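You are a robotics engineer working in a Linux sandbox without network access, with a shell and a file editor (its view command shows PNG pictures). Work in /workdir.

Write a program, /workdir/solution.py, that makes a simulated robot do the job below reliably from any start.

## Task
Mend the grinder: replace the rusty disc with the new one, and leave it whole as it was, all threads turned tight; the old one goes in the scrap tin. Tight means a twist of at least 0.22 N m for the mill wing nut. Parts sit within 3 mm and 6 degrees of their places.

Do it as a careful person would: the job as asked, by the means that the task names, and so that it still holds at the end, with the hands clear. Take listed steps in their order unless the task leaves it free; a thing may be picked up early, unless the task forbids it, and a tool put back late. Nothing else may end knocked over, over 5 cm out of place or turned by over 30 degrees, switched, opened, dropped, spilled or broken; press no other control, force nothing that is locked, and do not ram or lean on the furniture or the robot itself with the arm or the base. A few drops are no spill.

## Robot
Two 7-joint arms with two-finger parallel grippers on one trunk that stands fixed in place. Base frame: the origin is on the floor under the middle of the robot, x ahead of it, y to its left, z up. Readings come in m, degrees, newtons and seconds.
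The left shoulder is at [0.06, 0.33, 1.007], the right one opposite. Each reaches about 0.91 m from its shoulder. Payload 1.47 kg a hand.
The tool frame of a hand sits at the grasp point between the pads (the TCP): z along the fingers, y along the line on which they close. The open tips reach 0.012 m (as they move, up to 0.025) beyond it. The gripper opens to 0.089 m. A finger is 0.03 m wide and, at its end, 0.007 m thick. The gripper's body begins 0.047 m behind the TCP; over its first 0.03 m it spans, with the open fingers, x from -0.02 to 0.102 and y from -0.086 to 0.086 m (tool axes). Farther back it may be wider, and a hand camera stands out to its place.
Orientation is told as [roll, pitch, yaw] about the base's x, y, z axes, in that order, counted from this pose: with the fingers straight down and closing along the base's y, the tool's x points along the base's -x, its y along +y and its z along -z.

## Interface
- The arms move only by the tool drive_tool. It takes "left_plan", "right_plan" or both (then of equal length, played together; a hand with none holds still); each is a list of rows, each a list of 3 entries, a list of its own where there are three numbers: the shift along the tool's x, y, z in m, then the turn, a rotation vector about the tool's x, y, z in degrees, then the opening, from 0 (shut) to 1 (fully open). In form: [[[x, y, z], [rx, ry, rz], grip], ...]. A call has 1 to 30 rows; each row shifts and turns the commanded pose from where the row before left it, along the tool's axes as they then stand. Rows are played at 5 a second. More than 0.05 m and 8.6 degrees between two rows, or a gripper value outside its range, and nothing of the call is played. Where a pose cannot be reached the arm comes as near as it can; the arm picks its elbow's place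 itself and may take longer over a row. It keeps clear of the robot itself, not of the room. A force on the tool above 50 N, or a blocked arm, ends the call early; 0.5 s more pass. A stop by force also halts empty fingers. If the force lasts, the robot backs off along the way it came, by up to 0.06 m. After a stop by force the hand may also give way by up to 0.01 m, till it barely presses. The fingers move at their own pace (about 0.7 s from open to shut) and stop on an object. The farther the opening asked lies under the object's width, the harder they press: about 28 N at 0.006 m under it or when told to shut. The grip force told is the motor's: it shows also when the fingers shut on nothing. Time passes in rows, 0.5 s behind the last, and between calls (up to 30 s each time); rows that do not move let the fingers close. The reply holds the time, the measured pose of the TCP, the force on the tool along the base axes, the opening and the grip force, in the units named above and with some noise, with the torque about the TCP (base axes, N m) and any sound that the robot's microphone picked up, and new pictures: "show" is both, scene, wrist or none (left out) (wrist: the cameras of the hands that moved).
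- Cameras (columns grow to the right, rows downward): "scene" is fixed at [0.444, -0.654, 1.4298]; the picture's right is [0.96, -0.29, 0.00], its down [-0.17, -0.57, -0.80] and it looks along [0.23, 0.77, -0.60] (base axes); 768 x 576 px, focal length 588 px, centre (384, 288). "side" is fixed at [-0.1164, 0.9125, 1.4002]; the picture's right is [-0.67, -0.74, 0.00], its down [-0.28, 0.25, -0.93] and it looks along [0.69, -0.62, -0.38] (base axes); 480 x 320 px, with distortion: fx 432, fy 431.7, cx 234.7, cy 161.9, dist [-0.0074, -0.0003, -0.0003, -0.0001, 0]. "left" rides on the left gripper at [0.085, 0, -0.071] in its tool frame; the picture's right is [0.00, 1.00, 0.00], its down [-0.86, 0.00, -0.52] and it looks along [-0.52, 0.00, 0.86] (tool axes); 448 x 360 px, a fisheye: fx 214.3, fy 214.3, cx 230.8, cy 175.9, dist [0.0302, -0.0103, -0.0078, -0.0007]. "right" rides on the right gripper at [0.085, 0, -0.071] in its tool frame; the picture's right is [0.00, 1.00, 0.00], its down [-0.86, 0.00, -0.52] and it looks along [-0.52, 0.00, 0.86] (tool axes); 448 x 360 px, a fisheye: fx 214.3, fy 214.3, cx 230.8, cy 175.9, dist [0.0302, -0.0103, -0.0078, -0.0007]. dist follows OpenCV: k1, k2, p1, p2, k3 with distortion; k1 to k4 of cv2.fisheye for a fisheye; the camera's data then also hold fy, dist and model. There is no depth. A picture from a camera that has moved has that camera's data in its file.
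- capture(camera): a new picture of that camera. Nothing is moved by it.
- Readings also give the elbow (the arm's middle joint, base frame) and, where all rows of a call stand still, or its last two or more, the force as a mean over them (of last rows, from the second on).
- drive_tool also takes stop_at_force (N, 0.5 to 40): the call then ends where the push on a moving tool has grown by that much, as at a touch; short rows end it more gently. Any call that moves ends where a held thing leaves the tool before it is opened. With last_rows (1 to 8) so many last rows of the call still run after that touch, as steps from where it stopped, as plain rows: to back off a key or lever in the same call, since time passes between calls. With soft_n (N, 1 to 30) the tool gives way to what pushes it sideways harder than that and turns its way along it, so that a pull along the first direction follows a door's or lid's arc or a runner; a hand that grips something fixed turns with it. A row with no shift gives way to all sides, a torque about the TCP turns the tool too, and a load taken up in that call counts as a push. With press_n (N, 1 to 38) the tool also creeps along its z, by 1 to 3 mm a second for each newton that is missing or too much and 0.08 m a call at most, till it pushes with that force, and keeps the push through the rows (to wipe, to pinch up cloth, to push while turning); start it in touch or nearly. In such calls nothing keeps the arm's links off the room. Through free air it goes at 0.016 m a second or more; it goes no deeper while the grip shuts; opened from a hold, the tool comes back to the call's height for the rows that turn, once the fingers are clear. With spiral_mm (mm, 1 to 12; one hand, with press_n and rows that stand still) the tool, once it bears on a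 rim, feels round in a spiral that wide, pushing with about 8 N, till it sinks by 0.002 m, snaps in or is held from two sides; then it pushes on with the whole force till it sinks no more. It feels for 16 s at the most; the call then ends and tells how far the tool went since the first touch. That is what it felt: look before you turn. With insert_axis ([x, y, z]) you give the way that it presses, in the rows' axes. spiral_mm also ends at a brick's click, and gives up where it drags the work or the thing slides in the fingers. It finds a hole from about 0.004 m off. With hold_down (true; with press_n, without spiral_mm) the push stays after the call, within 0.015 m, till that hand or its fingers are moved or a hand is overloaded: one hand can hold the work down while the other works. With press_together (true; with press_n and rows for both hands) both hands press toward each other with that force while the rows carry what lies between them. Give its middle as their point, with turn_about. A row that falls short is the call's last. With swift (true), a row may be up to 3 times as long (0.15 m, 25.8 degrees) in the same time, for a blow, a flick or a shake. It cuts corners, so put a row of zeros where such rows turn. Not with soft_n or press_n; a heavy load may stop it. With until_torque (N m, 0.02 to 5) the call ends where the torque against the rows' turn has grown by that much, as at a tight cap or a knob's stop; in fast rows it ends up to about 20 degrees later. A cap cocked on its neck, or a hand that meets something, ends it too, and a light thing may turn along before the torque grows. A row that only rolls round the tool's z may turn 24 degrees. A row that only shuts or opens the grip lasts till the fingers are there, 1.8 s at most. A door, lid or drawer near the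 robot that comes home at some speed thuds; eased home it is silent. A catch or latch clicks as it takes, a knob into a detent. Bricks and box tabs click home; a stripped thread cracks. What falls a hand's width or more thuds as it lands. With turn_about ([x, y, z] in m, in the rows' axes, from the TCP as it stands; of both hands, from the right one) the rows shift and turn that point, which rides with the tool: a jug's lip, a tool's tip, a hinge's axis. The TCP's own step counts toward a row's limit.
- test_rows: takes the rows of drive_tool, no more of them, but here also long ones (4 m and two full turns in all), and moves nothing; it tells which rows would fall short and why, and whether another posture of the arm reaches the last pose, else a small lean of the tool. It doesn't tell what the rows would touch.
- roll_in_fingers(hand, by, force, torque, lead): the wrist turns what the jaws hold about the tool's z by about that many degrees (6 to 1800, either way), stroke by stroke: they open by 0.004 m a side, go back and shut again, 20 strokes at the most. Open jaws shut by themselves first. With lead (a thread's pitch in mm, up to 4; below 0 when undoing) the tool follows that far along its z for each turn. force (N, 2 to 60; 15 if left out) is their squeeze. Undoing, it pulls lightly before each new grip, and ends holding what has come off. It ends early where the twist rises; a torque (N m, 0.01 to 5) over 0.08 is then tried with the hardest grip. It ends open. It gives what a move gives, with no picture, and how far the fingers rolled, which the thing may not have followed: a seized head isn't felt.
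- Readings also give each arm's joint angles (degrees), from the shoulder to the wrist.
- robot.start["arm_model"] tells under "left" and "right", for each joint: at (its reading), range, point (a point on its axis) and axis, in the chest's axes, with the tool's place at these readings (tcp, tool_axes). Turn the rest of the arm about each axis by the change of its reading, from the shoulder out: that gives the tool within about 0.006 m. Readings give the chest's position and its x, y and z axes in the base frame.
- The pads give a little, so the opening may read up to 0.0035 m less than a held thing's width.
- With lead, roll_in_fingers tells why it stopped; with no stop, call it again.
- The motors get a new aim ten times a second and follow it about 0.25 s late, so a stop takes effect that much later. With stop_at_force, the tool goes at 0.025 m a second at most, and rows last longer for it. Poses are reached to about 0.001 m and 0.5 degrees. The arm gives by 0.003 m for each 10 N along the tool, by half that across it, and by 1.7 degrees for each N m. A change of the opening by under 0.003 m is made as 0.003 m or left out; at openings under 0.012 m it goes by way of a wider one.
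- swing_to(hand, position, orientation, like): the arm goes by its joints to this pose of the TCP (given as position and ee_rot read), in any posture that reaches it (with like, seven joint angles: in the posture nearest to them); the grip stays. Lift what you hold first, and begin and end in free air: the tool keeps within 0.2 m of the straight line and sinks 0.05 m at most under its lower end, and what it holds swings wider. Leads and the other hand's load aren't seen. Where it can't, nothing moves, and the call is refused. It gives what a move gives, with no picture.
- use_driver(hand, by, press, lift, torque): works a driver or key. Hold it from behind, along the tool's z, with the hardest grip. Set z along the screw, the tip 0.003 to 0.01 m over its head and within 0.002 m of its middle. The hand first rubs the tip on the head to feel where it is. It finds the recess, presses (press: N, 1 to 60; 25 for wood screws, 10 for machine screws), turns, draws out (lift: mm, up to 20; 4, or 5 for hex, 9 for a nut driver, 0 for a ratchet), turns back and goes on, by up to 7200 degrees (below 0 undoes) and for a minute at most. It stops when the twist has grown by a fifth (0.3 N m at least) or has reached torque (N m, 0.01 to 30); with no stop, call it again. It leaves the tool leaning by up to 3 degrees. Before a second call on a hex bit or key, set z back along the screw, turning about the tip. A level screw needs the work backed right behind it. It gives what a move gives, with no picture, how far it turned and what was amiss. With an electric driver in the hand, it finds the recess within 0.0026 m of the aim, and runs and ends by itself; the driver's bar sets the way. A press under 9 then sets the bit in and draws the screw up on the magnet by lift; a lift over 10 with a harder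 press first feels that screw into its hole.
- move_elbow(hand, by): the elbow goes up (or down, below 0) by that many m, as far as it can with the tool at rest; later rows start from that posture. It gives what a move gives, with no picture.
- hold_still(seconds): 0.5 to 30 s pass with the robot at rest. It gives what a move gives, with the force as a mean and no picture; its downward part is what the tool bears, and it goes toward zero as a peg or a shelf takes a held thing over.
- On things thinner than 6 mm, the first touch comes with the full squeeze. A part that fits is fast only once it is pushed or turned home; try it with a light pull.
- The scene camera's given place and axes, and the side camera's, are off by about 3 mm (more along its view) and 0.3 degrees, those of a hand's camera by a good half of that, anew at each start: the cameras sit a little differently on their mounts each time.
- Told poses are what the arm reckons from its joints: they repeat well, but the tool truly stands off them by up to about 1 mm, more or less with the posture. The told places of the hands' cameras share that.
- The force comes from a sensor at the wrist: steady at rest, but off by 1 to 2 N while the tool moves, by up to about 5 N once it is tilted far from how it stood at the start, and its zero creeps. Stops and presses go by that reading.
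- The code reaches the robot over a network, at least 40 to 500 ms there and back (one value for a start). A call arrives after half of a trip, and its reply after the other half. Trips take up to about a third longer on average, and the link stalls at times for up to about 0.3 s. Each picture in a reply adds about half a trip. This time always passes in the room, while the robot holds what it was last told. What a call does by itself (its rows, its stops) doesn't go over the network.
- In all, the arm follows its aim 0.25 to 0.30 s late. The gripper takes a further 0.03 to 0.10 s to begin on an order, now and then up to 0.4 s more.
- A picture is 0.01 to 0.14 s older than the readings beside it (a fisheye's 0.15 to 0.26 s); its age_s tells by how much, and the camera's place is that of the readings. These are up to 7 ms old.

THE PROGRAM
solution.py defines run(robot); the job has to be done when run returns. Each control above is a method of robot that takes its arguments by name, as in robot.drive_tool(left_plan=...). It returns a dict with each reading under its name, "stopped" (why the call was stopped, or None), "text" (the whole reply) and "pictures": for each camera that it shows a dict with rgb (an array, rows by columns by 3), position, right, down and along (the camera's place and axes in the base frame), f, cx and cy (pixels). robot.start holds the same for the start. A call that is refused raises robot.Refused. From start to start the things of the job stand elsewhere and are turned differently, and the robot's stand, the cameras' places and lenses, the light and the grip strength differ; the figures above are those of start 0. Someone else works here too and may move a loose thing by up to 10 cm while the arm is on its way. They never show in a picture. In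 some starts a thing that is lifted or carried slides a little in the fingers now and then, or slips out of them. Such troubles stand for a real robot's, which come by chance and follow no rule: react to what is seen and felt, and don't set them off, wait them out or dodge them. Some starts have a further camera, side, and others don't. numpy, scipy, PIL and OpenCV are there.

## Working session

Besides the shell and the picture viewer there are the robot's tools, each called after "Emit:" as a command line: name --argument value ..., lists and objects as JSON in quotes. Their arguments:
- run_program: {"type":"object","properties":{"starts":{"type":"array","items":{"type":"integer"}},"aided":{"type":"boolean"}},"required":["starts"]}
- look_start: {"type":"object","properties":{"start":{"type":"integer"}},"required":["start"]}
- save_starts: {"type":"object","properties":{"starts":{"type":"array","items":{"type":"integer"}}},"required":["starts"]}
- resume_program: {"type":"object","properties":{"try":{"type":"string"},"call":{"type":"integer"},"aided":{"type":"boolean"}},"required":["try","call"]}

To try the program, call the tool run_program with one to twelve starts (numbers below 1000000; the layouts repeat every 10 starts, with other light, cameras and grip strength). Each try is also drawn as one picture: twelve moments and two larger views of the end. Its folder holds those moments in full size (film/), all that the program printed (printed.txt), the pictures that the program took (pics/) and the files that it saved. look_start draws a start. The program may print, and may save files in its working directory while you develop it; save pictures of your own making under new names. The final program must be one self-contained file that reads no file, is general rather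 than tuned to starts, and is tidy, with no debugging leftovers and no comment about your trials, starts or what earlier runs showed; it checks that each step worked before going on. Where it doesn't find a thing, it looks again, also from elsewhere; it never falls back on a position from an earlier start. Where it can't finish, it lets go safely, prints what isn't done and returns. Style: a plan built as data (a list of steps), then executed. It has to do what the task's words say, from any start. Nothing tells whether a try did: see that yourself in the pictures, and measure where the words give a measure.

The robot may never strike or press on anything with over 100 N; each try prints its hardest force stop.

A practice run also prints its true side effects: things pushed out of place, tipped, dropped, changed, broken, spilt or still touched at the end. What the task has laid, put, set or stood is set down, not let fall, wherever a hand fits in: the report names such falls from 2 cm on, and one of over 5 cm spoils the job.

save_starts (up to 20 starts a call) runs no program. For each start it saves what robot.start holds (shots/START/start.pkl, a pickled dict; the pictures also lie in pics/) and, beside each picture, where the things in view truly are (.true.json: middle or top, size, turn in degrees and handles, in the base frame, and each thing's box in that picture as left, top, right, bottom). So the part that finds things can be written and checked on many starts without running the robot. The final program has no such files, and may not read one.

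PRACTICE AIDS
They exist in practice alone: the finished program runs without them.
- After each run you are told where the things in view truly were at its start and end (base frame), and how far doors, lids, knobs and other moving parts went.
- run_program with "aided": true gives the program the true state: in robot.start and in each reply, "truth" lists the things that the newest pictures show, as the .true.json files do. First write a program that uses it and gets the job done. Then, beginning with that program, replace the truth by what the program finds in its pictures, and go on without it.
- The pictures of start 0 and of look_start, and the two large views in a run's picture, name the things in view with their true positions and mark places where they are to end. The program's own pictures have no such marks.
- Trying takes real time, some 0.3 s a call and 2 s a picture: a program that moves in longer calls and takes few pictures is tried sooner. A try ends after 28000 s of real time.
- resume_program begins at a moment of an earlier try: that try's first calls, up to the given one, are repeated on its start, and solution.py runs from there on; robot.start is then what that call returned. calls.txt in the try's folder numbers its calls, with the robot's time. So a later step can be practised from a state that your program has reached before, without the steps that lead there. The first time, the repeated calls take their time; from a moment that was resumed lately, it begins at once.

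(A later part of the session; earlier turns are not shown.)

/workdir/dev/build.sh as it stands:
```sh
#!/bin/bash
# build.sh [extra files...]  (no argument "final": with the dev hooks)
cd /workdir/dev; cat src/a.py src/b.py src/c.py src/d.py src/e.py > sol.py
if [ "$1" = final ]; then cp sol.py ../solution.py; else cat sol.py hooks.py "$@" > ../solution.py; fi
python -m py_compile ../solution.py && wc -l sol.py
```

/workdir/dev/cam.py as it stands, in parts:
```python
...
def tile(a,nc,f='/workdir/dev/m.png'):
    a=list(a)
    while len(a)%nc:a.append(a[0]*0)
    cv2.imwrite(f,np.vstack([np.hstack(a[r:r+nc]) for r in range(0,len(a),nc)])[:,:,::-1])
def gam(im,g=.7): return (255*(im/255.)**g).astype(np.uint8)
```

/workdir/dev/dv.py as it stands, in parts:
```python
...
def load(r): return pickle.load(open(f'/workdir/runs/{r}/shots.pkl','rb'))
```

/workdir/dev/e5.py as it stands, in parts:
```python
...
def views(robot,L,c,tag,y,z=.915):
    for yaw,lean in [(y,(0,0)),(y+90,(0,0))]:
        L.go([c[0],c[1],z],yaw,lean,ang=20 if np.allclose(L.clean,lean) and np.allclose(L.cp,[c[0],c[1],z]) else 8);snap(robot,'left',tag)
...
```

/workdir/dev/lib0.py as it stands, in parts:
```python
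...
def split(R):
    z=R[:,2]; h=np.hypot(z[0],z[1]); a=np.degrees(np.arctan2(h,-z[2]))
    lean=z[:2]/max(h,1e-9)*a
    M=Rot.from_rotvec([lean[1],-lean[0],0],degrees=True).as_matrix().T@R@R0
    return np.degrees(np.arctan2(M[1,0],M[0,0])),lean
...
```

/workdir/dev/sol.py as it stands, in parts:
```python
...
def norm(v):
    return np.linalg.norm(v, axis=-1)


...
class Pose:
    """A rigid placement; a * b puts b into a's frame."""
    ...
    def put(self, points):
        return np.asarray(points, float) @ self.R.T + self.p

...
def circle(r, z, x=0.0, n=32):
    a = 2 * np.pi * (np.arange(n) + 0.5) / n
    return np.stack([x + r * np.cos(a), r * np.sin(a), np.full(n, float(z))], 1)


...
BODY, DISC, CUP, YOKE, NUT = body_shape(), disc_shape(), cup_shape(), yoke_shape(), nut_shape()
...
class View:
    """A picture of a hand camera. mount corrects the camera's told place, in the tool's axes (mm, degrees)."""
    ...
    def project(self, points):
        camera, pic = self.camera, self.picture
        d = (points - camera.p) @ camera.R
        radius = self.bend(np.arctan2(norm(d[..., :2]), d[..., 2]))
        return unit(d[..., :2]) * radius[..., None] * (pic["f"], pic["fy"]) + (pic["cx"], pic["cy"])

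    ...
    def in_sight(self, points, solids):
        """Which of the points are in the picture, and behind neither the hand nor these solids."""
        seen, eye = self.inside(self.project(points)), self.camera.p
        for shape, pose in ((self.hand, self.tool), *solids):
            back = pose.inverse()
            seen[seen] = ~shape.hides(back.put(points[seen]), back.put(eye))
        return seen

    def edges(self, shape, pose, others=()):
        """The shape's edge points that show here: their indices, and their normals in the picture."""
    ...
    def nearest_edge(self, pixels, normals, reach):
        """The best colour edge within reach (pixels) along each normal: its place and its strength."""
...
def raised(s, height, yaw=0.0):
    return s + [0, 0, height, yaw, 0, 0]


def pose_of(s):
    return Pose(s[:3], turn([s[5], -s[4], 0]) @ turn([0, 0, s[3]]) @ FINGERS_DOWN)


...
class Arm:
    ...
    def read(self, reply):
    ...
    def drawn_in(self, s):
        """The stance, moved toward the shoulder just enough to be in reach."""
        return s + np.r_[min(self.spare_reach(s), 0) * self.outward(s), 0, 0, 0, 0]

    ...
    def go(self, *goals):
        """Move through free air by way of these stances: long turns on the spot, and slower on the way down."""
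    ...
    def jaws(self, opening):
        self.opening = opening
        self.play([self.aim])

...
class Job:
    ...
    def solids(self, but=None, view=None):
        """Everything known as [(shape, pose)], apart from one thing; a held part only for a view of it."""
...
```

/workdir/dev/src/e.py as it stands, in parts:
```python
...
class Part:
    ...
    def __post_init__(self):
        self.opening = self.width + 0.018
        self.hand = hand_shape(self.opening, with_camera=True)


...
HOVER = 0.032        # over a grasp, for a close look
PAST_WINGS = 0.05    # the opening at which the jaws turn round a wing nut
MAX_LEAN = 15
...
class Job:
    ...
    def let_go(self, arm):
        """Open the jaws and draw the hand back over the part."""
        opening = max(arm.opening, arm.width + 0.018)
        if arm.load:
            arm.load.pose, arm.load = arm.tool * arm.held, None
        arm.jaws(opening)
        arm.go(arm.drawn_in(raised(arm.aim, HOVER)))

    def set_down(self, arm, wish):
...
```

```bash
cd /workdir/dev; python - <<'EOF'
e=open('src/e.py').read()
old=e[e.index('        opening = max(arm.opening, arm.width + 0.018)'):e.index('        arm.go(arm.drawn_in(raised(arm.aim, HOVER)))')]
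e=e.replace(old,'''        if arm.load:
            arm.load.pose, arm.load = arm.tool * arm.held, None
        if not arm.opening:
            arm.jaws(arm.width + SPARE_OPENING)
''').replace('self.opening = self.width + 0.018','self.opening = self.width + SPARE_OPENING').replace('PAST_WINGS = 0.05 ','SPARE_OPENING = 0.018\nPAST_WINGS = 0.05 ')
open('src/e.py','w').write(e)
EOF
./build.sh
cat > t2.py <<'EOF'
from sol import *
import pickle,collections
S=collections.defaultdict(list);Vis=collections.defaultdict(list)
for s in (30,33,36,39):
    for d in pickle.load(open(f'../runs/011_start{s}/views.pkl','rb')):
        v=View(d['picture'],Pose(*d['told']),Pose(*d['tool']),d['width'],d['mount'])
        for name,n,p,R,sh,who in d['fits']:
            k=(name,who.split('<')[1],who.split('<')[2] if name=='B' else '')
            S[k].append(sh)
            Vis[k].append(v.in_sight(Pose(p,R).put(dict(B=BODY,D=DISC,C=CUP,Y=YOKE,N=NUT)[name].points),[]).mean())
for k in sorted(S): print(k,np.round(sorted(S[k])[:14],2).tolist(),'vis',np.round(sorted(Vis[k])[:4],2))
EOF
python t2.py
```

```text
1209 sol.py
('B', 'run', 'run') [0.86, 0.86, 0.86, 0.87, 0.87, 0.87, 0.88, 0.88, 0.88, 0.88, 0.88, 0.88] vis [1. 1. 1. 1.]
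('B', 'sight', 'search') [0.79, 0.81, 0.82, 0.85] vis [1. 1. 1. 1.]
('B', 'sight_grinder', 'confirm_seated') [0.81, 0.82, 0.84, 0.86, 0.88, 0.9] vis [0.99 1.   1.   1.  ]
('B', 'sight_grinder', 'insert') [0.81, 0.83, 0.83, 0.88, 0.9, 0.9, 0.92, 0.92] vis [0.88 0.93 0.94 0.94]
('B', 'sight_grinder', 'measure') [0.83, 0.89, 0.89, 0.89] vis [1. 1. 1. 1.]
('B', 'sight_grinder', 'reach_for') [0.08, 0.1, 0.11, 0.12, 0.23, 0.82, 0.84, 0.84, 0.85, 0.87, 0.87, 0.88, 0.89, 0.89] vis [0.89 0.89 0.89 0.89]
('B', 'sight_grinder', 'search') [0.06, 0.15, 0.16, 0.17, 0.18, 0.22, 0.22, 0.23, 0.23, 0.24, 0.24, 0.25, 0.26, 0.27] vis [0.81 0.82 0.82 0.84]
('B', 'sight_grinder', 'slide_grinder') [0.95, 0.96, 0.96] vis [1. 1. 1.]
('C', 'sight_held', '') [0.66, 0.82, 0.89, 0.89, 0.96] vis [0.93 0.93 0.98 1.  ]
('C', 'sight_loose', '') [0.0, 0.06, 0.06, 0.11, 0.88, 0.92, 0.92, 0.96, 0.96, 1.0] vis [1. 1. 1. 1.]
('C', 'sight_mounted', '') [0.66, 0.82, 0.83, 0.84, 0.85, 0.86] vis [1. 1. 1. 1.]
('D', 'sight_held', '') [0.57, 0.7, 0.76, 0.76, 0.87] vis [0.71 0.72 0.72 0.73]
('D', 'sight_loose', '') [0.37, 0.38, 0.39, 0.39, 0.4, 0.4, 0.4, 0.4, 0.4, 0.4, 0.41, 0.41, 0.41, 0.42] vis [0.92 0.93 0.93 0.93]
('D', 'sight_mounted', '') [0.73, 0.73, 0.75, 0.76, 0.77] vis [0.91 0.95 0.97 0.97]
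('N', 'sight_held', '') [0.35, 0.44, 0.44, 0.46, 0.47, 0.49, 0.5, 0.5, 0.8, 0.9] vis [0.89 0.89 0.89 0.89]
('N', 'sight_loose', '') [0.72, 0.75, 0.75, 0.76, 0.76, 0.76, 0.77, 0.79, 0.87, 0.88, 0.89] vis [1. 1. 1. 1.]
('N', 'sight_mounted', '') [0.8, 0.84, 0.86, 0.88, 0.92, 0.93, 0.93, 0.94, 0.95, 0.96, 0.96, 0.98] vis [1. 1. 1. 1.]
('Y', 'sight_held', '') [0.88, 0.89, 0.89, 0.9, 0.91, 0.91] vis [0.95 0.95 0.98 0.98]
('Y', 'sight_loose', '') [0.16, 0.81, 0.93, 0.94, 0.94, 0.95, 0.96, 0.96, 0.96] vis [1. 1. 1. 1.]
('Y', 'sight_mounted', '') [0.91, 0.91, 0.94, 0.94, 0.96, 0.97, 0.97, 0.98, 0.99] vis [1. 1. 1. 1.]
```

Emit:
run_program --starts '[40,41,42,43,44,45,46,47,48,49]' --aided true

```text
start 40: the program ran to its end; ended at 861 s after 431 calls; force stops 0; side effects: none; picture: runs/012_start40/film.png
truly, at the start (base frame, m): spare corn grinder middle [0.694, 0.257, 0.801], turned -51.0 degrees; fixed grinding ring middle [0.708, 0.268, 0.804], turned -51.0 degrees; new disc middle [0.628, 0.059, 0.74], turned 76.0 degrees; brass thrust cup middle [0.708, 0.268, 0.838], turned -51.0 degrees; red mill yoke middle [0.708, 0.268, 0.865], turned -51.0 degrees; mill wing nut middle [0.667, 0.319, 0.867], turned -51.0 degrees; mill wing nut middle [0.749, 0.216, 0.867], turned -51.0 degrees; rusty disc middle [0.708, 0.268, 0.819], turned -51.0 degrees; scrap tin top [0.72, -0.203, 0.734], turned -92.0 degrees
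truly, at the end (base frame, m): spare corn grinder middle [0.684, 0.259, 0.801], turned -50.0 degrees; fixed grinding ring middle [0.698, 0.271, 0.804], turned -51.0 degrees; new disc middle [0.697, 0.27, 0.819], turned 130.0 degrees; brass thrust cup middle [0.698, 0.27, 0.838], turned 120.0 degrees; red mill yoke middle [0.698, 0.27, 0.865], turned -50.0 degrees; mill wing nut middle [0.655, 0.321, 0.867], turned -69.0 degrees; mill wing nut middle [0.74, 0.219, 0.867], turned -72.0 degrees; rusty disc middle [0.717, -0.202, 0.744], turned -79.0 degrees; scrap tin top [0.72, -0.203, 0.734], turned -92.0 degrees
take off the thrust cup: the thrust cup slipped out of the fingers
put on the thrust cup: the thrust cup slipped out of the fingers
The grinder is mended and the rusty disc lies in the scrap tin.

start 41: the program ran to its end; ended at 810 s after 457 calls; force stops 0; side effects: none; picture: runs/012_start41/film.png
truly, at the start (base frame, m): spare corn grinder middle [0.711, 0.262, 0.801], turned -85.0 degrees; fixed grinding ring middle [0.728, 0.264, 0.804], turned -85.0 degrees; new disc middle [0.671, 0.034, 0.74], turned -174.0 degrees; brass thrust cup middle [0.728, 0.264, 0.838], turned -85.0 degrees; red mill yoke middle [0.728, 0.264, 0.865], turned -85.0 degrees; mill wing nut middle [0.722, 0.329, 0.867], turned -85.0 degrees; mill wing nut middle [0.734, 0.198, 0.867], turned -85.0 degrees; rusty disc middle [0.728, 0.264, 0.819], turned -85.0 degrees; scrap tin top [0.682, -0.128, 0.734], turned 149.0 degrees
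truly, at the end (base frame, m): spare corn grinder middle [0.71, 0.262, 0.801], turned -85.0 degrees; fixed grinding ring middle [0.727, 0.264, 0.804], turned -84.0 degrees; new disc middle [0.727, 0.264, 0.819], turned -84.0 degrees; brass thrust cup middle [0.728, 0.263, 0.838], turned -96.0 degrees; red mill yoke middle [0.727, 0.262, 0.865], turned -85.0 degrees; mill wing nut middle [0.721, 0.329, 0.867], turned -109.0 degrees; mill wing nut middle [0.734, 0.198, 0.867], turned -114.0 degrees; rusty disc middle [0.679, -0.128, 0.744], turned -72.0 degrees; scrap tin top [0.682, -0.128, 0.734], turned 149.0 degrees
screw the second wing nut tight: the second wing nut doesn't sit in its place
The grinder is mended and the rusty disc lies in the scrap tin.

start 42: the program ran to its end; ended at 399 s after 213 calls; force stops 0; side effects: mill worn is still touched; picture: runs/012_start42/film.png
truly, at the start (base frame, m): spare corn grinder middle [0.702, 0.37, 0.801], turned -134.0 degrees; fixed grinding ring middle [0.715, 0.358, 0.804], turned -134.0 degrees; new disc middle [0.747, 0.114, 0.74], turned 61.0 degrees; brass thrust cup middle [0.715, 0.358, 0.838], turned -134.0 degrees; red mill yoke middle [0.715, 0.358, 0.865], turned -134.0 degrees; mill wing nut middle [0.76, 0.406, 0.867], turned -134.0 degrees; mill wing nut middle [0.669, 0.31, 0.867], turned -134.0 degrees; rusty disc middle [0.715, 0.358, 0.819], turned -134.0 degrees; scrap tin top [0.765, -0.104, 0.734], turned -89.0 degrees
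truly, at the end (base frame, m): spare corn grinder middle [0.69, 0.368, 0.801], turned -134.0 degrees; fixed grinding ring middle [0.703, 0.356, 0.804], turned -134.0 degrees; new disc middle [0.747, 0.114, 0.74], turned 61.0 degrees; brass thrust cup middle [0.632, -0.045, 0.738], turned 176.0 degrees; red mill yoke middle [0.653, 0.094, 0.747], turned 98.0 degrees; mill wing nut middle [0.642, 0.235, 0.741], turned 79.0 degrees; mill wing nut middle [0.703, 0.218, 0.741], turned -103.0 degrees; rusty disc middle [0.38, 0.378, 1.032], turned -134.0 degrees; scrap tin top [0.765, -0.104, 0.734], turned -89.0 degrees
take off the rusty disc: there is no free place for the rusty disc
take off the rusty disc: there is no free place for the rusty disc
take off the rusty disc: there is no free place for the rusty disc
take off the rusty disc: there is no free place for the rusty disc
Not done: take off the rusty disc; put on the new disc; put on the thrust cup; put on the yoke; screw the first wing nut tight; screw the second wing nut tight; put the rusty disc in the scrap tin; slide the grinder back to its place; take the hands clear

start 43: the program ran to its end; ended at 897 s after 439 calls; force stops 0; side effects: none; picture: runs/012_start43/film.png
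truly, at the start (base frame, m): spare corn grinder middle [0.723, 0.168, 0.801], turned -64.0 degrees; fixed grinding ring middle [0.738, 0.176, 0.804], turned -64.0 degrees; new disc middle [0.578, -0.026, 0.74], turned 106.0 degrees; brass thrust cup middle [0.738, 0.176, 0.838], turned -64.0 degrees; red mill yoke middle [0.738, 0.176, 0.865], turned -64.0 degrees; mill wing nut middle [0.709, 0.235, 0.867], turned -64.0 degrees; mill wing nut middle [0.768, 0.117, 0.867], turned -64.0 degrees; rusty disc middle [0.738, 0.176, 0.819], turned -64.0 degrees; scrap tin top [0.703, -0.248, 0.734], turned -92.0 degrees; fridge door middle [0.413, 0.994, 0.933], turned to 0.0 degrees (shut 0.0, open 120.0)
truly, at the end (base frame, m): spare corn grinder middle [0.723, 0.169, 0.801], turned -64.0 degrees; fixed grinding ring middle [0.74, 0.177, 0.804], turned -64.0 degrees; new disc middle [0.74, 0.176, 0.819], turned 175.0 degrees; brass thrust cup middle [0.74, 0.176, 0.838], turned -38.0 degrees; red mill yoke middle [0.739, 0.175, 0.865], turned -64.0 degrees; mill wing nut middle [0.711, 0.236, 0.867], turned -89.0 degrees; mill wing nut middle [0.768, 0.117, 0.867], turned 90.0 degrees; rusty disc middle [0.704, -0.248, 0.744], turned -83.0 degrees; scrap tin top [0.703, -0.248, 0.734], turned -92.0 degrees
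truly, parts that move: fridge door turns from 0 (shut) to 120 (open) degrees: 0 at the start, 0 to 0 on the way, 0 at the end
put on the yoke: the left arm fell short of its aim
The grinder is mended and the rusty disc lies in the scrap tin.

start 44: the program ran to its end; ended at 1061 s after 522 calls; force stops 0; side effects: none; picture: runs/012_start44/film.png
truly, at the start (base frame, m): spare corn grinder middle [0.701, 0.199, 0.801], turned -114.0 degrees; fixed grinding ring middle [0.718, 0.192, 0.804], turned -114.0 degrees; new disc middle [0.619, -0.052, 0.74], turned -179.0 degrees; brass thrust cup middle [0.718, 0.192, 0.838], turned -114.0 degrees; red mill yoke middle [0.718, 0.192, 0.865], turned -114.0 degrees; mill wing nut middle [0.744, 0.253, 0.867], turned -114.0 degrees; mill wing nut middle [0.691, 0.132, 0.867], turned -114.0 degrees; rusty disc middle [0.718, 0.192, 0.819], turned -114.0 degrees; scrap tin top [0.741, -0.302, 0.734], turned -90.0 degrees
truly, at the end (base frame, m): spare corn grinder middle [0.701, 0.2, 0.801], turned -114.0 degrees; fixed grinding ring middle [0.717, 0.193, 0.804], turned -114.0 degrees; new disc middle [0.717, 0.193, 0.819], turned -174.0 degrees; brass thrust cup middle [0.717, 0.193, 0.838], turned -118.0 degrees; red mill yoke middle [0.717, 0.193, 0.865], turned -114.0 degrees; mill wing nut middle [0.744, 0.253, 0.867], turned 41.0 degrees; mill wing nut middle [0.69, 0.132, 0.867], turned -141.0 degrees; rusty disc middle [0.736, -0.168, 0.74], turned -17.0 degrees; scrap tin top [0.741, -0.302, 0.734], turned -90.0 degrees
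put the rusty disc in the scrap tin: the scrap tin doesn't keep its place
put the rusty disc in the scrap tin: the scrap tin doesn't keep its place
put the rusty disc in the scrap tin: the scrap tin doesn't keep its place
put the rusty disc in the scrap tin: the scrap tin doesn't keep its place
Not done: put the rusty disc in the scrap tin; slide the grinder back to its place; take the hands clear

start 45: the program ran to its end; ended at 764 s after 411 calls; force stops 0; side effects: none; picture: runs/012_start45/film.png
truly, at the start (base frame, m): spare corn grinder middle [0.726, 0.387, 0.801], turned -76.0 degrees; fixed grinding ring middle [0.743, 0.392, 0.804], turned -76.0 degrees; new disc middle [0.584, 0.177, 0.74], turned -142.0 degrees; brass thrust cup middle [0.743, 0.392, 0.838], turned -76.0 degrees; red mill yoke middle [0.743, 0.392, 0.865], turned -76.0 degrees; mill wing nut middle [0.727, 0.456, 0.867], turned -76.0 degrees; mill wing nut middle [0.759, 0.328, 0.867], turned -76.0 degrees; rusty disc middle [0.743, 0.392, 0.819], turned -76.0 degrees; scrap tin top [0.712, 0.009, 0.734], turned -94.0 degrees; scrap tin middle [0.712, 0.009, 0.741], turned -94.0 degrees; mill board middle [0.717, 0.354, 0.725], turned -94.0 degrees
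truly, at the end (base frame, m): spare corn grinder middle [0.723, 0.39, 0.801], turned -81.0 degrees; fixed grinding ring middle [0.741, 0.392, 0.804], turned -81.0 degrees; new disc middle [0.74, 0.393, 0.819], turned -141.0 degrees; brass thrust cup middle [0.742, 0.393, 0.838], turned -79.0 degrees; red mill yoke middle [0.742, 0.392, 0.865], turned -81.0 degrees; mill wing nut middle [0.73, 0.458, 0.867], turned -106.0 degrees; mill wing nut middle [0.751, 0.327, 0.867], turned 75.0 degrees; rusty disc middle [0.708, 0.01, 0.744], turned -116.0 degrees; scrap tin top [0.712, 0.009, 0.734], turned -94.0 degrees
put on the thrust cup: the thrust cup doesn't keep its place
The grinder is mended and the rusty disc lies in the scrap tin.

start 46: the program ran to its end; ended at 537 s after 311 calls; force stops 0; side effects: none; picture: runs/012_start46/film.png
truly, at the start (base frame, m): spare corn grinder middle [0.704, 0.237, 0.801], turned -111.0 degrees; fixed grinding ring middle [0.72, 0.231, 0.804], turned -111.0 degrees; new disc middle [0.744, 0.036, 0.74], turned 157.0 degrees; brass thrust cup middle [0.72, 0.231, 0.838], turned -111.0 degrees; red mill yoke middle [0.72, 0.231, 0.865], turned -111.0 degrees; mill wing nut middle [0.744, 0.293, 0.867], turned -111.0 degrees; mill wing nut middle [0.696, 0.17, 0.867], turned -111.0 degrees; rusty disc middle [0.72, 0.231, 0.819], turned -111.0 degrees; scrap tin top [0.723, -0.183, 0.734], turned -89.0 degrees
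truly, at the end (base frame, m): spare corn grinder middle [0.704, 0.237, 0.801], turned -111.0 degrees; fixed grinding ring middle [0.72, 0.231, 0.804], turned -111.0 degrees; new disc middle [0.719, 0.23, 0.819], turned 128.0 degrees; brass thrust cup middle [0.72, 0.231, 0.838], turned -113.0 degrees; red mill yoke middle [0.721, 0.231, 0.865], turned -112.0 degrees; mill wing nut middle [0.671, 0.382, 0.741], turned -85.0 degrees; mill wing nut middle [0.702, 0.431, 0.741], turned -24.0 degrees; rusty disc middle [0.611, -0.06, 0.74], turned -125.0 degrees; scrap tin top [0.723, -0.183, 0.734], turned -89.0 degrees
put on the new disc: the new disc lay askew in the fingers
screw the first wing nut tight: the first wing nut lay askew in the fingers
screw the first wing nut tight: the first wing nut lay askew in the fingers
screw the first wing nut tight: the first wing nut lay askew in the fingers
screw the first wing nut tight: the first wing nut lay askew in the fingers
Not done: screw the first wing nut tight; screw the second wing nut tight; put the rusty disc in the scrap tin; slide the grinder back to its place; take the hands clear

start 47: the program ran to its end; ended at 420 s after 216 calls; force stops 0; side effects: none; picture: runs/012_start47/film.png
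truly, at the start (base frame, m): spare corn grinder middle [0.728, 0.316, 0.801], turned -113.0 degrees; fixed grinding ring middle [0.744, 0.31, 0.804], turned -113.0 degrees; new disc middle [0.612, -0.011, 0.74], turned 27.0 degrees; brass thrust cup middle [0.744, 0.31, 0.838], turned -113.0 degrees; red mill yoke middle [0.744, 0.31, 0.865], turned -113.0 degrees; mill wing nut middle [0.77, 0.37, 0.867], turned -113.0 degrees; mill wing nut middle [0.717, 0.249, 0.867], turned -113.0 degrees; rusty disc middle [0.744, 0.31, 0.819], turned -113.0 degrees; scrap tin top [0.767, -0.143, 0.734], turned -85.0 degrees
truly, at the end (base frame, m): spare corn grinder middle [0.708, 0.314, 0.801], turned -113.0 degrees; fixed grinding ring middle [0.724, 0.307, 0.804], turned -113.0 degrees; new disc middle [0.724, 0.308, 0.819], turned 6.0 degrees; brass thrust cup middle [0.696, 0.401, 0.738], turned -51.0 degrees; red mill yoke middle [0.735, 0.508, 0.747], turned -75.0 degrees; mill wing nut middle [0.675, 0.458, 0.741], turned 16.0 degrees; mill wing nut middle [0.646, 0.509, 0.741], turned 15.0 degrees; rusty disc middle [0.635, 0.097, 0.74], turned -112.0 degrees; scrap tin top [0.767, -0.143, 0.734], turned -85.0 degrees
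put on the thrust cup: there is no room for the hand round the thrust cup
put on the thrust cup: there is no room for the hand round the thrust cup
put on the thrust cup: there is no room for the hand round the thrust cup
put on the thrust cup: there is no room for the hand round the thrust cup
Not done: put on the thrust cup; put on the yoke; screw the first wing nut tight; screw the second wing nut tight; put the rusty disc in the scrap tin; slide the grinder back to its place; take the hands clear

start 48: the program ran to its end; ended at 786 s after 422 calls; force stops 0; side effects: none; picture: runs/012_start48/film.png
truly, at the start (base frame, m): spare corn grinder middle [0.707, 0.141, 0.801], turned -95.0 degrees; fixed grinding ring middle [0.725, 0.139, 0.804], turned -95.0 degrees; new disc middle [0.715, -0.042, 0.74], turned 176.0 degrees; brass thrust cup middle [0.725, 0.139, 0.838], turned -95.0 degrees; red mill yoke middle [0.725, 0.139, 0.865], turned -95.0 degrees; mill wing nut middle [0.731, 0.205, 0.867], turned -95.0 degrees; mill wing nut middle [0.719, 0.073, 0.867], turned -95.0 degrees; rusty disc middle [0.725, 0.139, 0.819], turned -95.0 degrees; scrap tin top [0.734, -0.172, 0.734], turned -92.0 degrees
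truly, at the end (base frame, m): spare corn grinder middle [0.708, 0.14, 0.801], turned -95.0 degrees; fixed grinding ring middle [0.725, 0.139, 0.804], turned -95.0 degrees; new disc middle [0.725, 0.139, 0.819], turned -155.0 degrees; brass thrust cup middle [0.725, 0.138, 0.838], turned 176.0 degrees; red mill yoke middle [0.724, 0.14, 0.865], turned 85.0 degrees; mill wing nut middle [0.731, 0.204, 0.867], turned 60.0 degrees; mill wing nut middle [0.719, 0.073, 0.867], turned -119.0 degrees; rusty disc middle [0.732, -0.17, 0.744], turned -17.0 degrees; scrap tin top [0.734, -0.172, 0.734], turned -92.0 degrees
The grinder is mended and the rusty disc lies in the scrap tin.

start 49: the program ran to its end; ended at 729 s after 407 calls; force stops 0; side effects: none; picture: runs/012_start49/film.png
truly, at the start (base frame, m): spare corn grinder middle [0.727, 0.278, 0.801], turned -68.0 degrees; fixed grinding ring middle [0.744, 0.285, 0.804], turned -68.0 degrees; new disc middle [0.576, 0.098, 0.74], turned 75.0 degrees; brass thrust cup middle [0.744, 0.285, 0.838], turned -68.0 degrees; red mill yoke middle [0.744, 0.285, 0.865], turned -68.0 degrees; mill wing nut middle [0.719, 0.346, 0.867], turned -68.0 degrees; mill wing nut middle [0.768, 0.223, 0.867], turned -68.0 degrees; rusty disc middle [0.744, 0.285, 0.819], turned -68.0 degrees; scrap tin top [0.711, -0.015, 0.734], turned -7.0 degrees; scrap tin middle [0.711, -0.015, 0.741], turned -7.0 degrees
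truly, at the end (base frame, m): spare corn grinder middle [0.727, 0.278, 0.801], turned -68.0 degrees; fixed grinding ring middle [0.743, 0.284, 0.804], turned -68.0 degrees; new disc middle [0.743, 0.284, 0.819], turned 112.0 degrees; brass thrust cup middle [0.743, 0.284, 0.838], turned -42.0 degrees; red mill yoke middle [0.743, 0.283, 0.865], turned -68.0 degrees; mill wing nut middle [0.718, 0.345, 0.867], turned 94.0 degrees; mill wing nut middle [0.768, 0.223, 0.867], turned -95.0 degrees; rusty disc middle [0.707, -0.013, 0.744], turned -118.0 degrees; scrap tin top [0.711, -0.015, 0.734], turned -7.0 degrees
put on the yoke: the yoke slipped out of the fingers
The grinder is mended and the rusty disc lies in the scrap tin.
```

```bash
cd /workdir/runs; tail -qn1 012_start4*/log.txt; cat > /workdir/dev/lg.sh <<'EOF'
#!/bin/bash
# lg.sh RUN pattern before after
grep -B$3 -A$4 -m${5:-1} -e "$2" /workdir/runs/$1/log.txt | sed 's/play<//; s/fit fit_one</fit /; s/stopped in row \([0-9]*\) ([a-z]* hand):/STOP\1/; s/the force on the tool changed by as much.*/F/; s/the torque grew.*/T/; s/the commanded pose.*//' | cut -c1-${6:-185}
EOF
chmod +x /workdir/dev/lg.sh; cd /workdir/dev; echo 46; ./lg.sh 012_start46 '!!!' 14 22 2
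```

```text
mount [ 1.34  1.17 -0.66 -0.09  0.03 -0.02] real 2038 sim 860.6
mount [-0.92  1.05  0.49 -0.12 -0.03 -0.02] real 1906 sim 810.4
mount [-0.94  0.55  3.15 -0.04 -0.17 -0.01] real 1020 sim 399.1
mount [ 1.9   1.02 -2.63 -0.14 -0.18 -0.02] real 2127 sim 896.7
mount [ 1.08  1.7  -2.11  0.01 -0.03 -0.03] real 2348 sim 1061.2
mount [ 0.92 -0.38 -0.48 -0.18 -0.11  0.01] real 1842 sim 763.9
mount [ 0.73  0.03 -2.28  0.02 -0.07 -0.  ] real 1220 sim 536.9
mount [ 1.17  1.65 -2.68 -0.14 -0.24 -0.03] real 999 sim 419.5
mount [ 2.48  0.96 -2.74 -0.1  -0.08 -0.02] real 1856 sim 785.7
mount [-1.44 -0.59  3.2   0.03 -0.18  0.01] real 1767 sim 729.0
46
195 353s l jaws<take_hold n1 [744.0 35.2 767.5] y127 e[-0.3 -0.5 -0.1][-0.2 0.0 -0.1] F[-0.6 0.5 0.0] T0.01 w28.0 
196 354s l feel<lift n2 [743.5 35.4 771.7] y127 e[-0.8 -0.3 -0.9][-0.2 -0.0 -0.0] F[0.4 0.2 -3.0] T-0.01 w28.0 
197 358s l go<travel n15 [721.8 231.1 885.7] y158 e[0.7 0.6 0.2][-0.2 -0.1 -0.1] F[0.2 0.0 -2.7] T0.00 w28.0 
198 LOOK 20 insert<put_on<run
    fit sight_held<insert D [720.1 230.7 848.0] y128.4 t0.0 share 0.45 moved [-2.4 1.0 -0.4] ERR [-0.9 -0.3 -0.5] y0.4 t0
199 363s l go<travel n19 [711.8 501.7 792.6] y195 e[0.6 1.0 0.1][-0.1 0.2 0.0] F[0.0 0.1 -2.6] T0.01 w28.0 
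200 LOOK 21 set_down<insert<put_on
    fit sight_held<set_down D [710.9 500.1 754.9] y164.6 t0.0 share 0.52 moved [-2.5 -0.6 -0.4] ERR [-1.0 -0.9 0.4] y-0.4 t0
201 364s l go<set_down n2 [711.5 500.7 779.1] y194 e[0.3 0.0 -0.4][-0.2 0.0 -0.0] F[0.1 0.0 -2.6] T0.01 w28.0 
202 366s l feel<set_down n5 [711.4 500.9 767.3] y195 e[0.2 0.2 7.8][-0.1 0.1 0.0] F[0.1 0.1 -1.9] T0.01 w28.0 STOP5 F
203 367s l jaws<let_go n1 [711.5 500.8 767.5] y195 e[0.1 -0.1 0.2][0.0 0.0 0.0] F[0.3 -0.2 0.3] T0.01 w45.6 
204 368s l go<let_go n2 [711.8 501.0 799.9] y194 e[0.4 0.1 0.6][-0.1 0.0 -0.0] F[0.3 -0.2 0.0] T0.01 w45.6 
205 LOOK 22 set_down<insert<put_on
    fit sight_loose<set_down D [710.8 500.5 730.6] y164.0 t0.0 share 0.93 moved [-0.5 -0.4 0.0] ERR [-0.2 -0.5 1.1] y-1.0 t0
!!! Setback the new disc lay askew in the fingers
--- recover
206 370s l go<let_go n2 [712.2 500.7 832.1] y195 e[0.6 -0.2 0.6][0.0 -0.0 0.0] F[0.0 0.0 -0.1] T0.01 w45.6 
=== put on the new disc (t=370, call 206)
207 372s l go<travel n11 [711.0 500.5 799.4] y254 e[0.2 0.0 -0.2][0.0 -0.3 0.2] F[-0.1 -0.1 -0.1] T0.01 w45.6 
208 LOOK 23 reach_for<pick<insert
    fit sight_loose<sight_part D [711.2 500.4 730.6] y-135.5 t0.0 share 0.79 moved [0.4 1.5 0.0] ERR [0.2 -0.6 1.1] y-0.5 t0
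209 374s l go<reach_for n2 [711.3 500.3 792.3] y255 e[0.1 -0.1 -0.3][0.0 -0.3 0.2] F[0.1 -0.2 0.2] T0.01 w45.6 
210 376s l feel<reach_for n7 [711.5 500.0 766.9] y254 e[0.3 -0.4 -0.7][0.0 -0.1 -0.4] F[0.1 -0.1 0.2] T0.01 w45.6 
211 377s l jaws<take_hold n1 [711.6 500.0 767.1] y254 e[0.4 -0.4 -0.5][0.0 -0.2 -0.3] F[0.5 0.1 0.3] T0.00 w28.0 
212 378s l feel<lift n2 [711.0 499.6 771.5] y254 e[-0.2 -0.8 -1.1][0.0 -0.1 -0.4] F[-0.1 -0.2 -2.8] T0.01 w28.0 
213 383s l go<travel n22 [720.7 230.3 886.0] y159 e[0.1 -0.4 0.9][0.2 0.1 -0.3] F[-0.2 0.0 -2.8] T0.01 w28.0 
214 LOOK 24 insert<put_on<run
    fit sight_held<insert D [721.2 229.1 848.7] y128.8 t0.7 share 0.59 moved [-0.7 0.4 0.0] ERR [0.3 -0.9 0.2] y-0.2 t0
    fit sight_grinder<insert B [720.8 230.9 730.6] y-111.4 t0.0 share 0.80 moved [-0.1 0.3 0.0] ERR [-0.2 -0.1 1.1] y-0.4 t0
215 385s l go<insert n2 [721.5 230.9 877.0] y159 e[0.7 0.3 -0.1][0.2 0.1 0.0] F[-0.1 0.0 -2.6] T0.01 w28.0 
216 386s l feel<insert n9 [720.8 230.8 873.0] y159 e[0.0 0.2 30.9][0.2 -0.0 0.1] F[-0.8 0.3 -3.2] T0.00 w28.0 STOP3 F
217 405s l insert<put_on n3 [717.9 230.8 848.1] y158 e[-2.9 0.0 -24.9][-0.6 1.9 -0.6] F[11.0 -0.9 0.3] T0.01 w28.0 
218 406s l jaws<let_go n1 [717.9 230.7 848.2] y158 e[0.0 -0.1 0.1][-0.0 -0.0 -0.1] F[0.3 -0.1 -0.1] T0.00 w45.6 
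219 407s l go<let_go n2 [714.0 232.2 876.7] y158 e[-3.9 1.4 -3.4][-0.0 -1.0 -0.4] F[0.1 0.0 -0.4] T0.01 w45.6 
220 LOOK 25 confirm_seated<put_on<run
    fit sight_grinder<sight_part B [720.3 230.7 730.6] y-111.5 t0.0 share 0.86 moved [1.0 -0.2 0.0] ERR [0.3 -0.3 1.1] y-0.5 t0
    fit sight_mounted<sight_part D [720.1 230.4 810.4] y-113.0 t0.0 share 0.71 moved [-0.2 -0.3 -0.2] ERR [1.1 0.4 1.9] y-1.0 t0
--
251 458s l jaws<take_hold n1 [672.5 381.3 757.8] y181 e[-0.0 0.4 0.2][-0.1 0.1 0.2] F[0.0 0.1 0.1] T0.01 w16.8 
252 458s l feel<lift n2 [672.4 381.3 762.4] y181 e[-0.1 0.4 -0.2][-0.1 -0.0 0.2] F[-0.2 -0.3 -0.9] T0.01 w16.8 
253 462s l go<travel n14 [744.9 292.1 911.3] y248 e[0.3 0.1 -0.5][-0.2 -0.0 -0.1] F[0.0 0.2 -0.3] T0.01 w16.8 
254 LOOK 33 insert<screw_on<run
    fit sight_held<insert N [745.6 290.3 883.9] y-114.9 t0.0 share 0.45 moved [-0.1 -0.0 -0.0] ERR [0.6 -1.7 -0.1] y-3.9 t0
255 466s l go<travel n14 [670.3 381.7 782.4] y275 e[-0.2 1.1 -0.4][0.2 -0.0 0.1] F[0.1 0.3 -0.1] T0.00 w16.8 
256 LOOK 34 set_down<insert<screw_on
    fit sight_held<set_down N [671.7 380.6 754.8] y-87.2 t0.3 share 0.55 moved [-0.1 0.4 -0.0] ERR [0.6 -0.5 0.8] y-2.2 t0
257 467s l go<set_down n2 [670.4 381.9 769.7] y277 e[-0.0 -0.3 -0.1][0.0 -0.1 0.1] F[0.2 0.0 -0.1] T0.01 w16.8 
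258 469s l feel<set_down n5 [671.1 383.0 757.8] y277 e[0.7 0.8 8.0][0.0 -0.1 0.1] F[-0.2 0.2 0.3] T0.00 w16.8 STOP5 F
259 470s l jaws<let_go n1 [671.2 382.9 757.8] y277 e[0.1 -0.1 0.0][0.0 0.0 0.0] F[0.0 0.1 0.0] T0.00 w34.7 
260 471s l go<let_go n2 [670.5 382.5 790.0] y277 e[-0.6 -0.5 0.2][0.0 0.0 0.0] F[0.2 0.1 0.3] T0.01 w34.7 
261 LOOK 35 set_down<insert<screw_on
    fit sight_loose<set_down N [671.2 381.5 730.6] y-82.9 t0.0 share 0.89 moved [0.1 0.1 0.0] ERR [0.2 -0.5 0.6] y0.1 t0
!!! Setback the first wing nut lay askew in the fingers
--- recover
262 472s l go<let_go n2 [670.0 382.5 821.9] y277 e[-0.9 -0.3 0.0][0.0 0.0 0.0] F[0.2 0.1 0.1] T0.00 w34.7 
=== screw the first wing nut tight (t=472, call 262)
263 474s l go<travel n3 [671.5 381.4 789.2] y277 e[0.3 -0.1 -0.4][-0.2 -0.3 0.1] F[0.0 -0.2 0.2] T0.01 w34.7 
264 LOOK 36 reach_for<pick<insert
    fit sight_loose<sight_part N [671.5 381.3 730.6] y-82.7 t0.0 share 0.92 moved [0.4 -0.3 0.0] ERR [0.5 -0.7 0.6] y0.3 t0
265 475s l go<reach_for n2 [671.0 381.5 782.5] y278 e[-0.5 0.2 -0.1][0.3 0.2 -0.3] F[0.0 0.0 -0.1] T0.01 w34.7 
266 477s l feel<reach_for n7 [671.3 381.4 757.5] y277 e[-0.2 0.1 -0.1][0.1 0.1 0.2] F[-0.2 0.1 0.3] T0.00 w34.7 
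267 478s l jaws<take_hold n1 [671.2 381.4 757.4] y277 e[-0.3 0.1 -0.2][0.1 -0.0 0.2] F[-0.1 0.1 0.1] T0.00 w16.8 
268 479s l feel<lift n2 [671.3 381.2 762.7] y277 e[-0.2 -0.1 0.1][0.1 0.1 0.2] F[0.3 0.3 -0.5] T0.00 w16.8 
269 482s l go<travel n11 [744.6 291.8 911.4] y249 e[0.0 -0.4 0.0][0.1 -0.1 -0.1] F[0.1 0.3 -0.3] T0.00 w16.8 
270 LOOK 37 insert<screw_on<run
    fit sight_held<insert N [745.9 291.7 884.2] y-114.9 t0.0 share 0.52 moved [-0.1 0.0 0.0] ERR [0.9 -0.3 0.2] y-3.9 t0
271 486s l go<travel n14 [670.5 381.1 781.4] y274 e[0.1 0.4 -1.0][-0.2 0.2 -0.1] F[0.1 0.1 -0.2] T0.00 w16.8 
272 LOOK 38 set_down<insert<screw_on
    fit sight_held<set_down N [671.7 381.1 754.5] y-83.4 t0.0 share 0.50 moved [-0.1 -0.2 0.0] ERR [0.7 -0.9 0.5] y2.6 t0
273 487s l go<set_down n2 [670.2 380.1 769.5] y275 e[-0.2 -0.6 0.1][0.3 0.0 -0.1] F[0.3 0.4 -0.4] T0.00 w16.8 
274 489s l feel<set_down n6 [670.5 380.5 757.2] y275 e[0.1 -0.2 7.8][0.3 0.0 -0.1] F[0.2 0.5 0.1] T0.01 w16.8 STOP6 F
275 490s l jaws<let_go n1 [670.4 380.5 757.2] y275 e[-0.1 0.0 0.0][0.0 0.0 0.0] F[0.2 0.5 0.2] T0.01 w34.7 
276 491s l go<let_go n2 [670.3 380.2 789.4] y275 e[-0.2 -0.3 0.2][0.0 0.0 0.0] F[-0.1 0.1 -0.2] T0.00 w34.7 
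277 LOOK 39 set_down<insert<screw_on
    fit sight_loose<set_down N [670.7 380.4 730.6] y-85.2 t0.0 share 0.90 moved [0.1 0.1 0.0] ERR [0.7 -0.6 0.6] y-0.2 t0
```

```bash
cd /workdir/dev; cat > dv2.py <<'EOF'
from sol import *
import pickle,sys
from cam import tile,gam
np.set_printoptions(suppress=True,linewidth=200,precision=2)
SH=dict(B=BODY,D=DISC,C=CUP,Y=YOKE,N=NUT)
_c={}
def recs(run):
    if run not in _c: _c[run]=pickle.load(open(f'/workdir/runs/{run}/views.pkl','rb'))
    return _c[run]
def view_of(d): return View(d['picture'],Pose(*d['told']),Pose(*d['tool']),d['width'],d['mount'].copy())
def _dec(j, v): return (Pose(v[1], v[2]) if v[0] == 'Pose' else j.parts[v[1]]) if isinstance(v, tuple) and v and isinstance(v[0], str) else v
class R: Refused=Exception
_start=pickle.load(open('/workdir/shots/0/start.pkl','rb'))
def job_of(s,view=None,hand='left'):
    r=R();r.start=_start;j=Job(r)
    for o, d in [(j, s['job'])] + [(j.parts[n], d) for n, d in s['parts'].items()] + [(getattr(j, n), d) for n, d in s['arms'].items()]:
        for k, v in d.items(): setattr(o, k, _dec(j, v))
    for a in j.arms: a.tool=pose_of(a.aim);a.now=a.aim.copy()
    if view: getattr(j,hand).tool=view.tool
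    return j
def scene(run,k):
    d=recs(run)[k];v=view_of(d);return d,v,job_of(d['state'],v,d['hand'])
def overlay(v,solids,sc=3,size=None,centre=None,others=(),dots=True):
    im=cv2.resize(gam(v.picture['rgb'],.75),None,fx=sc,fy=sc,interpolation=cv2.INTER_CUBIC)
    for k,(s,at) in enumerate(solids if dots else []):
        i,n=v.edges(s,at,[*solids[:k],*solids[k+1:],*others])
        if not len(i): continue
        px=v.project(at.put(s.edges[i,:3]));g,st=v.nearest_edge(px,n,2);ok=(norm(g-px)<1)&(st>5)
        for q,o in zip(px,ok): cv2.circle(im,(int((q[0]+.5)*sc*4-2),int((q[1]+.5)*sc*4-2)),4,(0,255,0) if o else (255,0,255),-1,cv2.LINE_AA,2)
    if size:
        c=v.project(solids[0][1].put(solids[0][0].points)).mean(0) if centre is None else np.array(centre)
        im=cv2.getRectSubPix(im,(int(size[0]),int(size[1])),tuple(map(float,c*sc)))
    return im
def show(items,nc=3,sc=5,size=(400,400),fi=0,dots=True):
    ims=[]
    for run,k in items:
        d=recs(run)[k];v=view_of(d);f=d['fits'][fi]
        im=overlay(v,[(SH[f[0]],Pose(f[2],f[3]))],sc,size,dots=dots);cv2.putText(im,f'{run[-2:]}:{k} {f[4]:.2f}',(5,20),0,.6,(255,255,0),2);ims.append(im)
    tile(ims,nc)
EOF
python - <<'EOF'
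from dv2 import *
r='012_start46'
ims=[]
for k,sc in((33,6),(37,6),(34,6),(20,2.6),(21,2.6),(24,2.6)):
    d=recs(r)[k];v=view_of(d);f=d['fits'][0];print(d['picture'].get('age_s'))
    ims.append(overlay(v,[(SH[f[0]],Pose(f[2],f[3]))],sc,(440,400)))
tile(ims,3)
EOF
cd /workdir/runs; for s in 40 41 42 43 44 45 46 47 48 49; do echo -n "$s: "; grep "sight_held" 012_start$s/log.txt | sed 's/.*fit_one<sight_held<\([a-z_]*\) \([A-Z]\).*share \([0-9.]*\).*/\2\3/' | tr '\n' ' '; echo; done
```

```text
0.192
0.197
0.193
0.196
0.192
0.194
40: N0.86 N0.85 Y0.46 C0.90 D0.76 D0.83 C0.90 Y0.89 N0.81 N0.81 D0.24 
41: N0.90 N0.74 Y0.66 C0.94 D0.72 D0.81 C0.86 Y0.93 N0.91 N0.83 D0.39 
42: N0.67 N0.60 Y0.93 C0.79 
43: N0.87 N0.87 Y0.92 C0.86 D0.70 D0.86 C0.89 Y0.60 Y0.63 Y0.66 N0.69 N0.82 D0.86 
44: N0.68 N0.69 Y0.89 C0.78 D0.74 D0.85 C0.66 Y0.93 N0.84 N0.64 D0.39 
45: N0.88 N0.90 Y0.88 C0.93 D0.77 D0.88 C0.91 Y0.90 N0.85 N0.88 
46: N0.65 N0.62 Y0.64 C0.45 D0.45 D0.45 D0.52 D0.59 C0.61 Y0.69 N0.45 N0.55 N0.52 N0.50 N0.52 N0.48 N0.50 N0.54 
47: N0.66 N0.56 Y0.43 C0.68 D0.71 D0.76 
48: N0.90 N0.91 Y0.87 C0.85 D0.94 D0.72 C0.92 Y0.87 N0.92 N0.97 D0.62 
49: N0.69 N0.67 Y0.88 C0.69 D0.70 D0.83 C0.69 Y0.86 N0.73 N0.64 
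```

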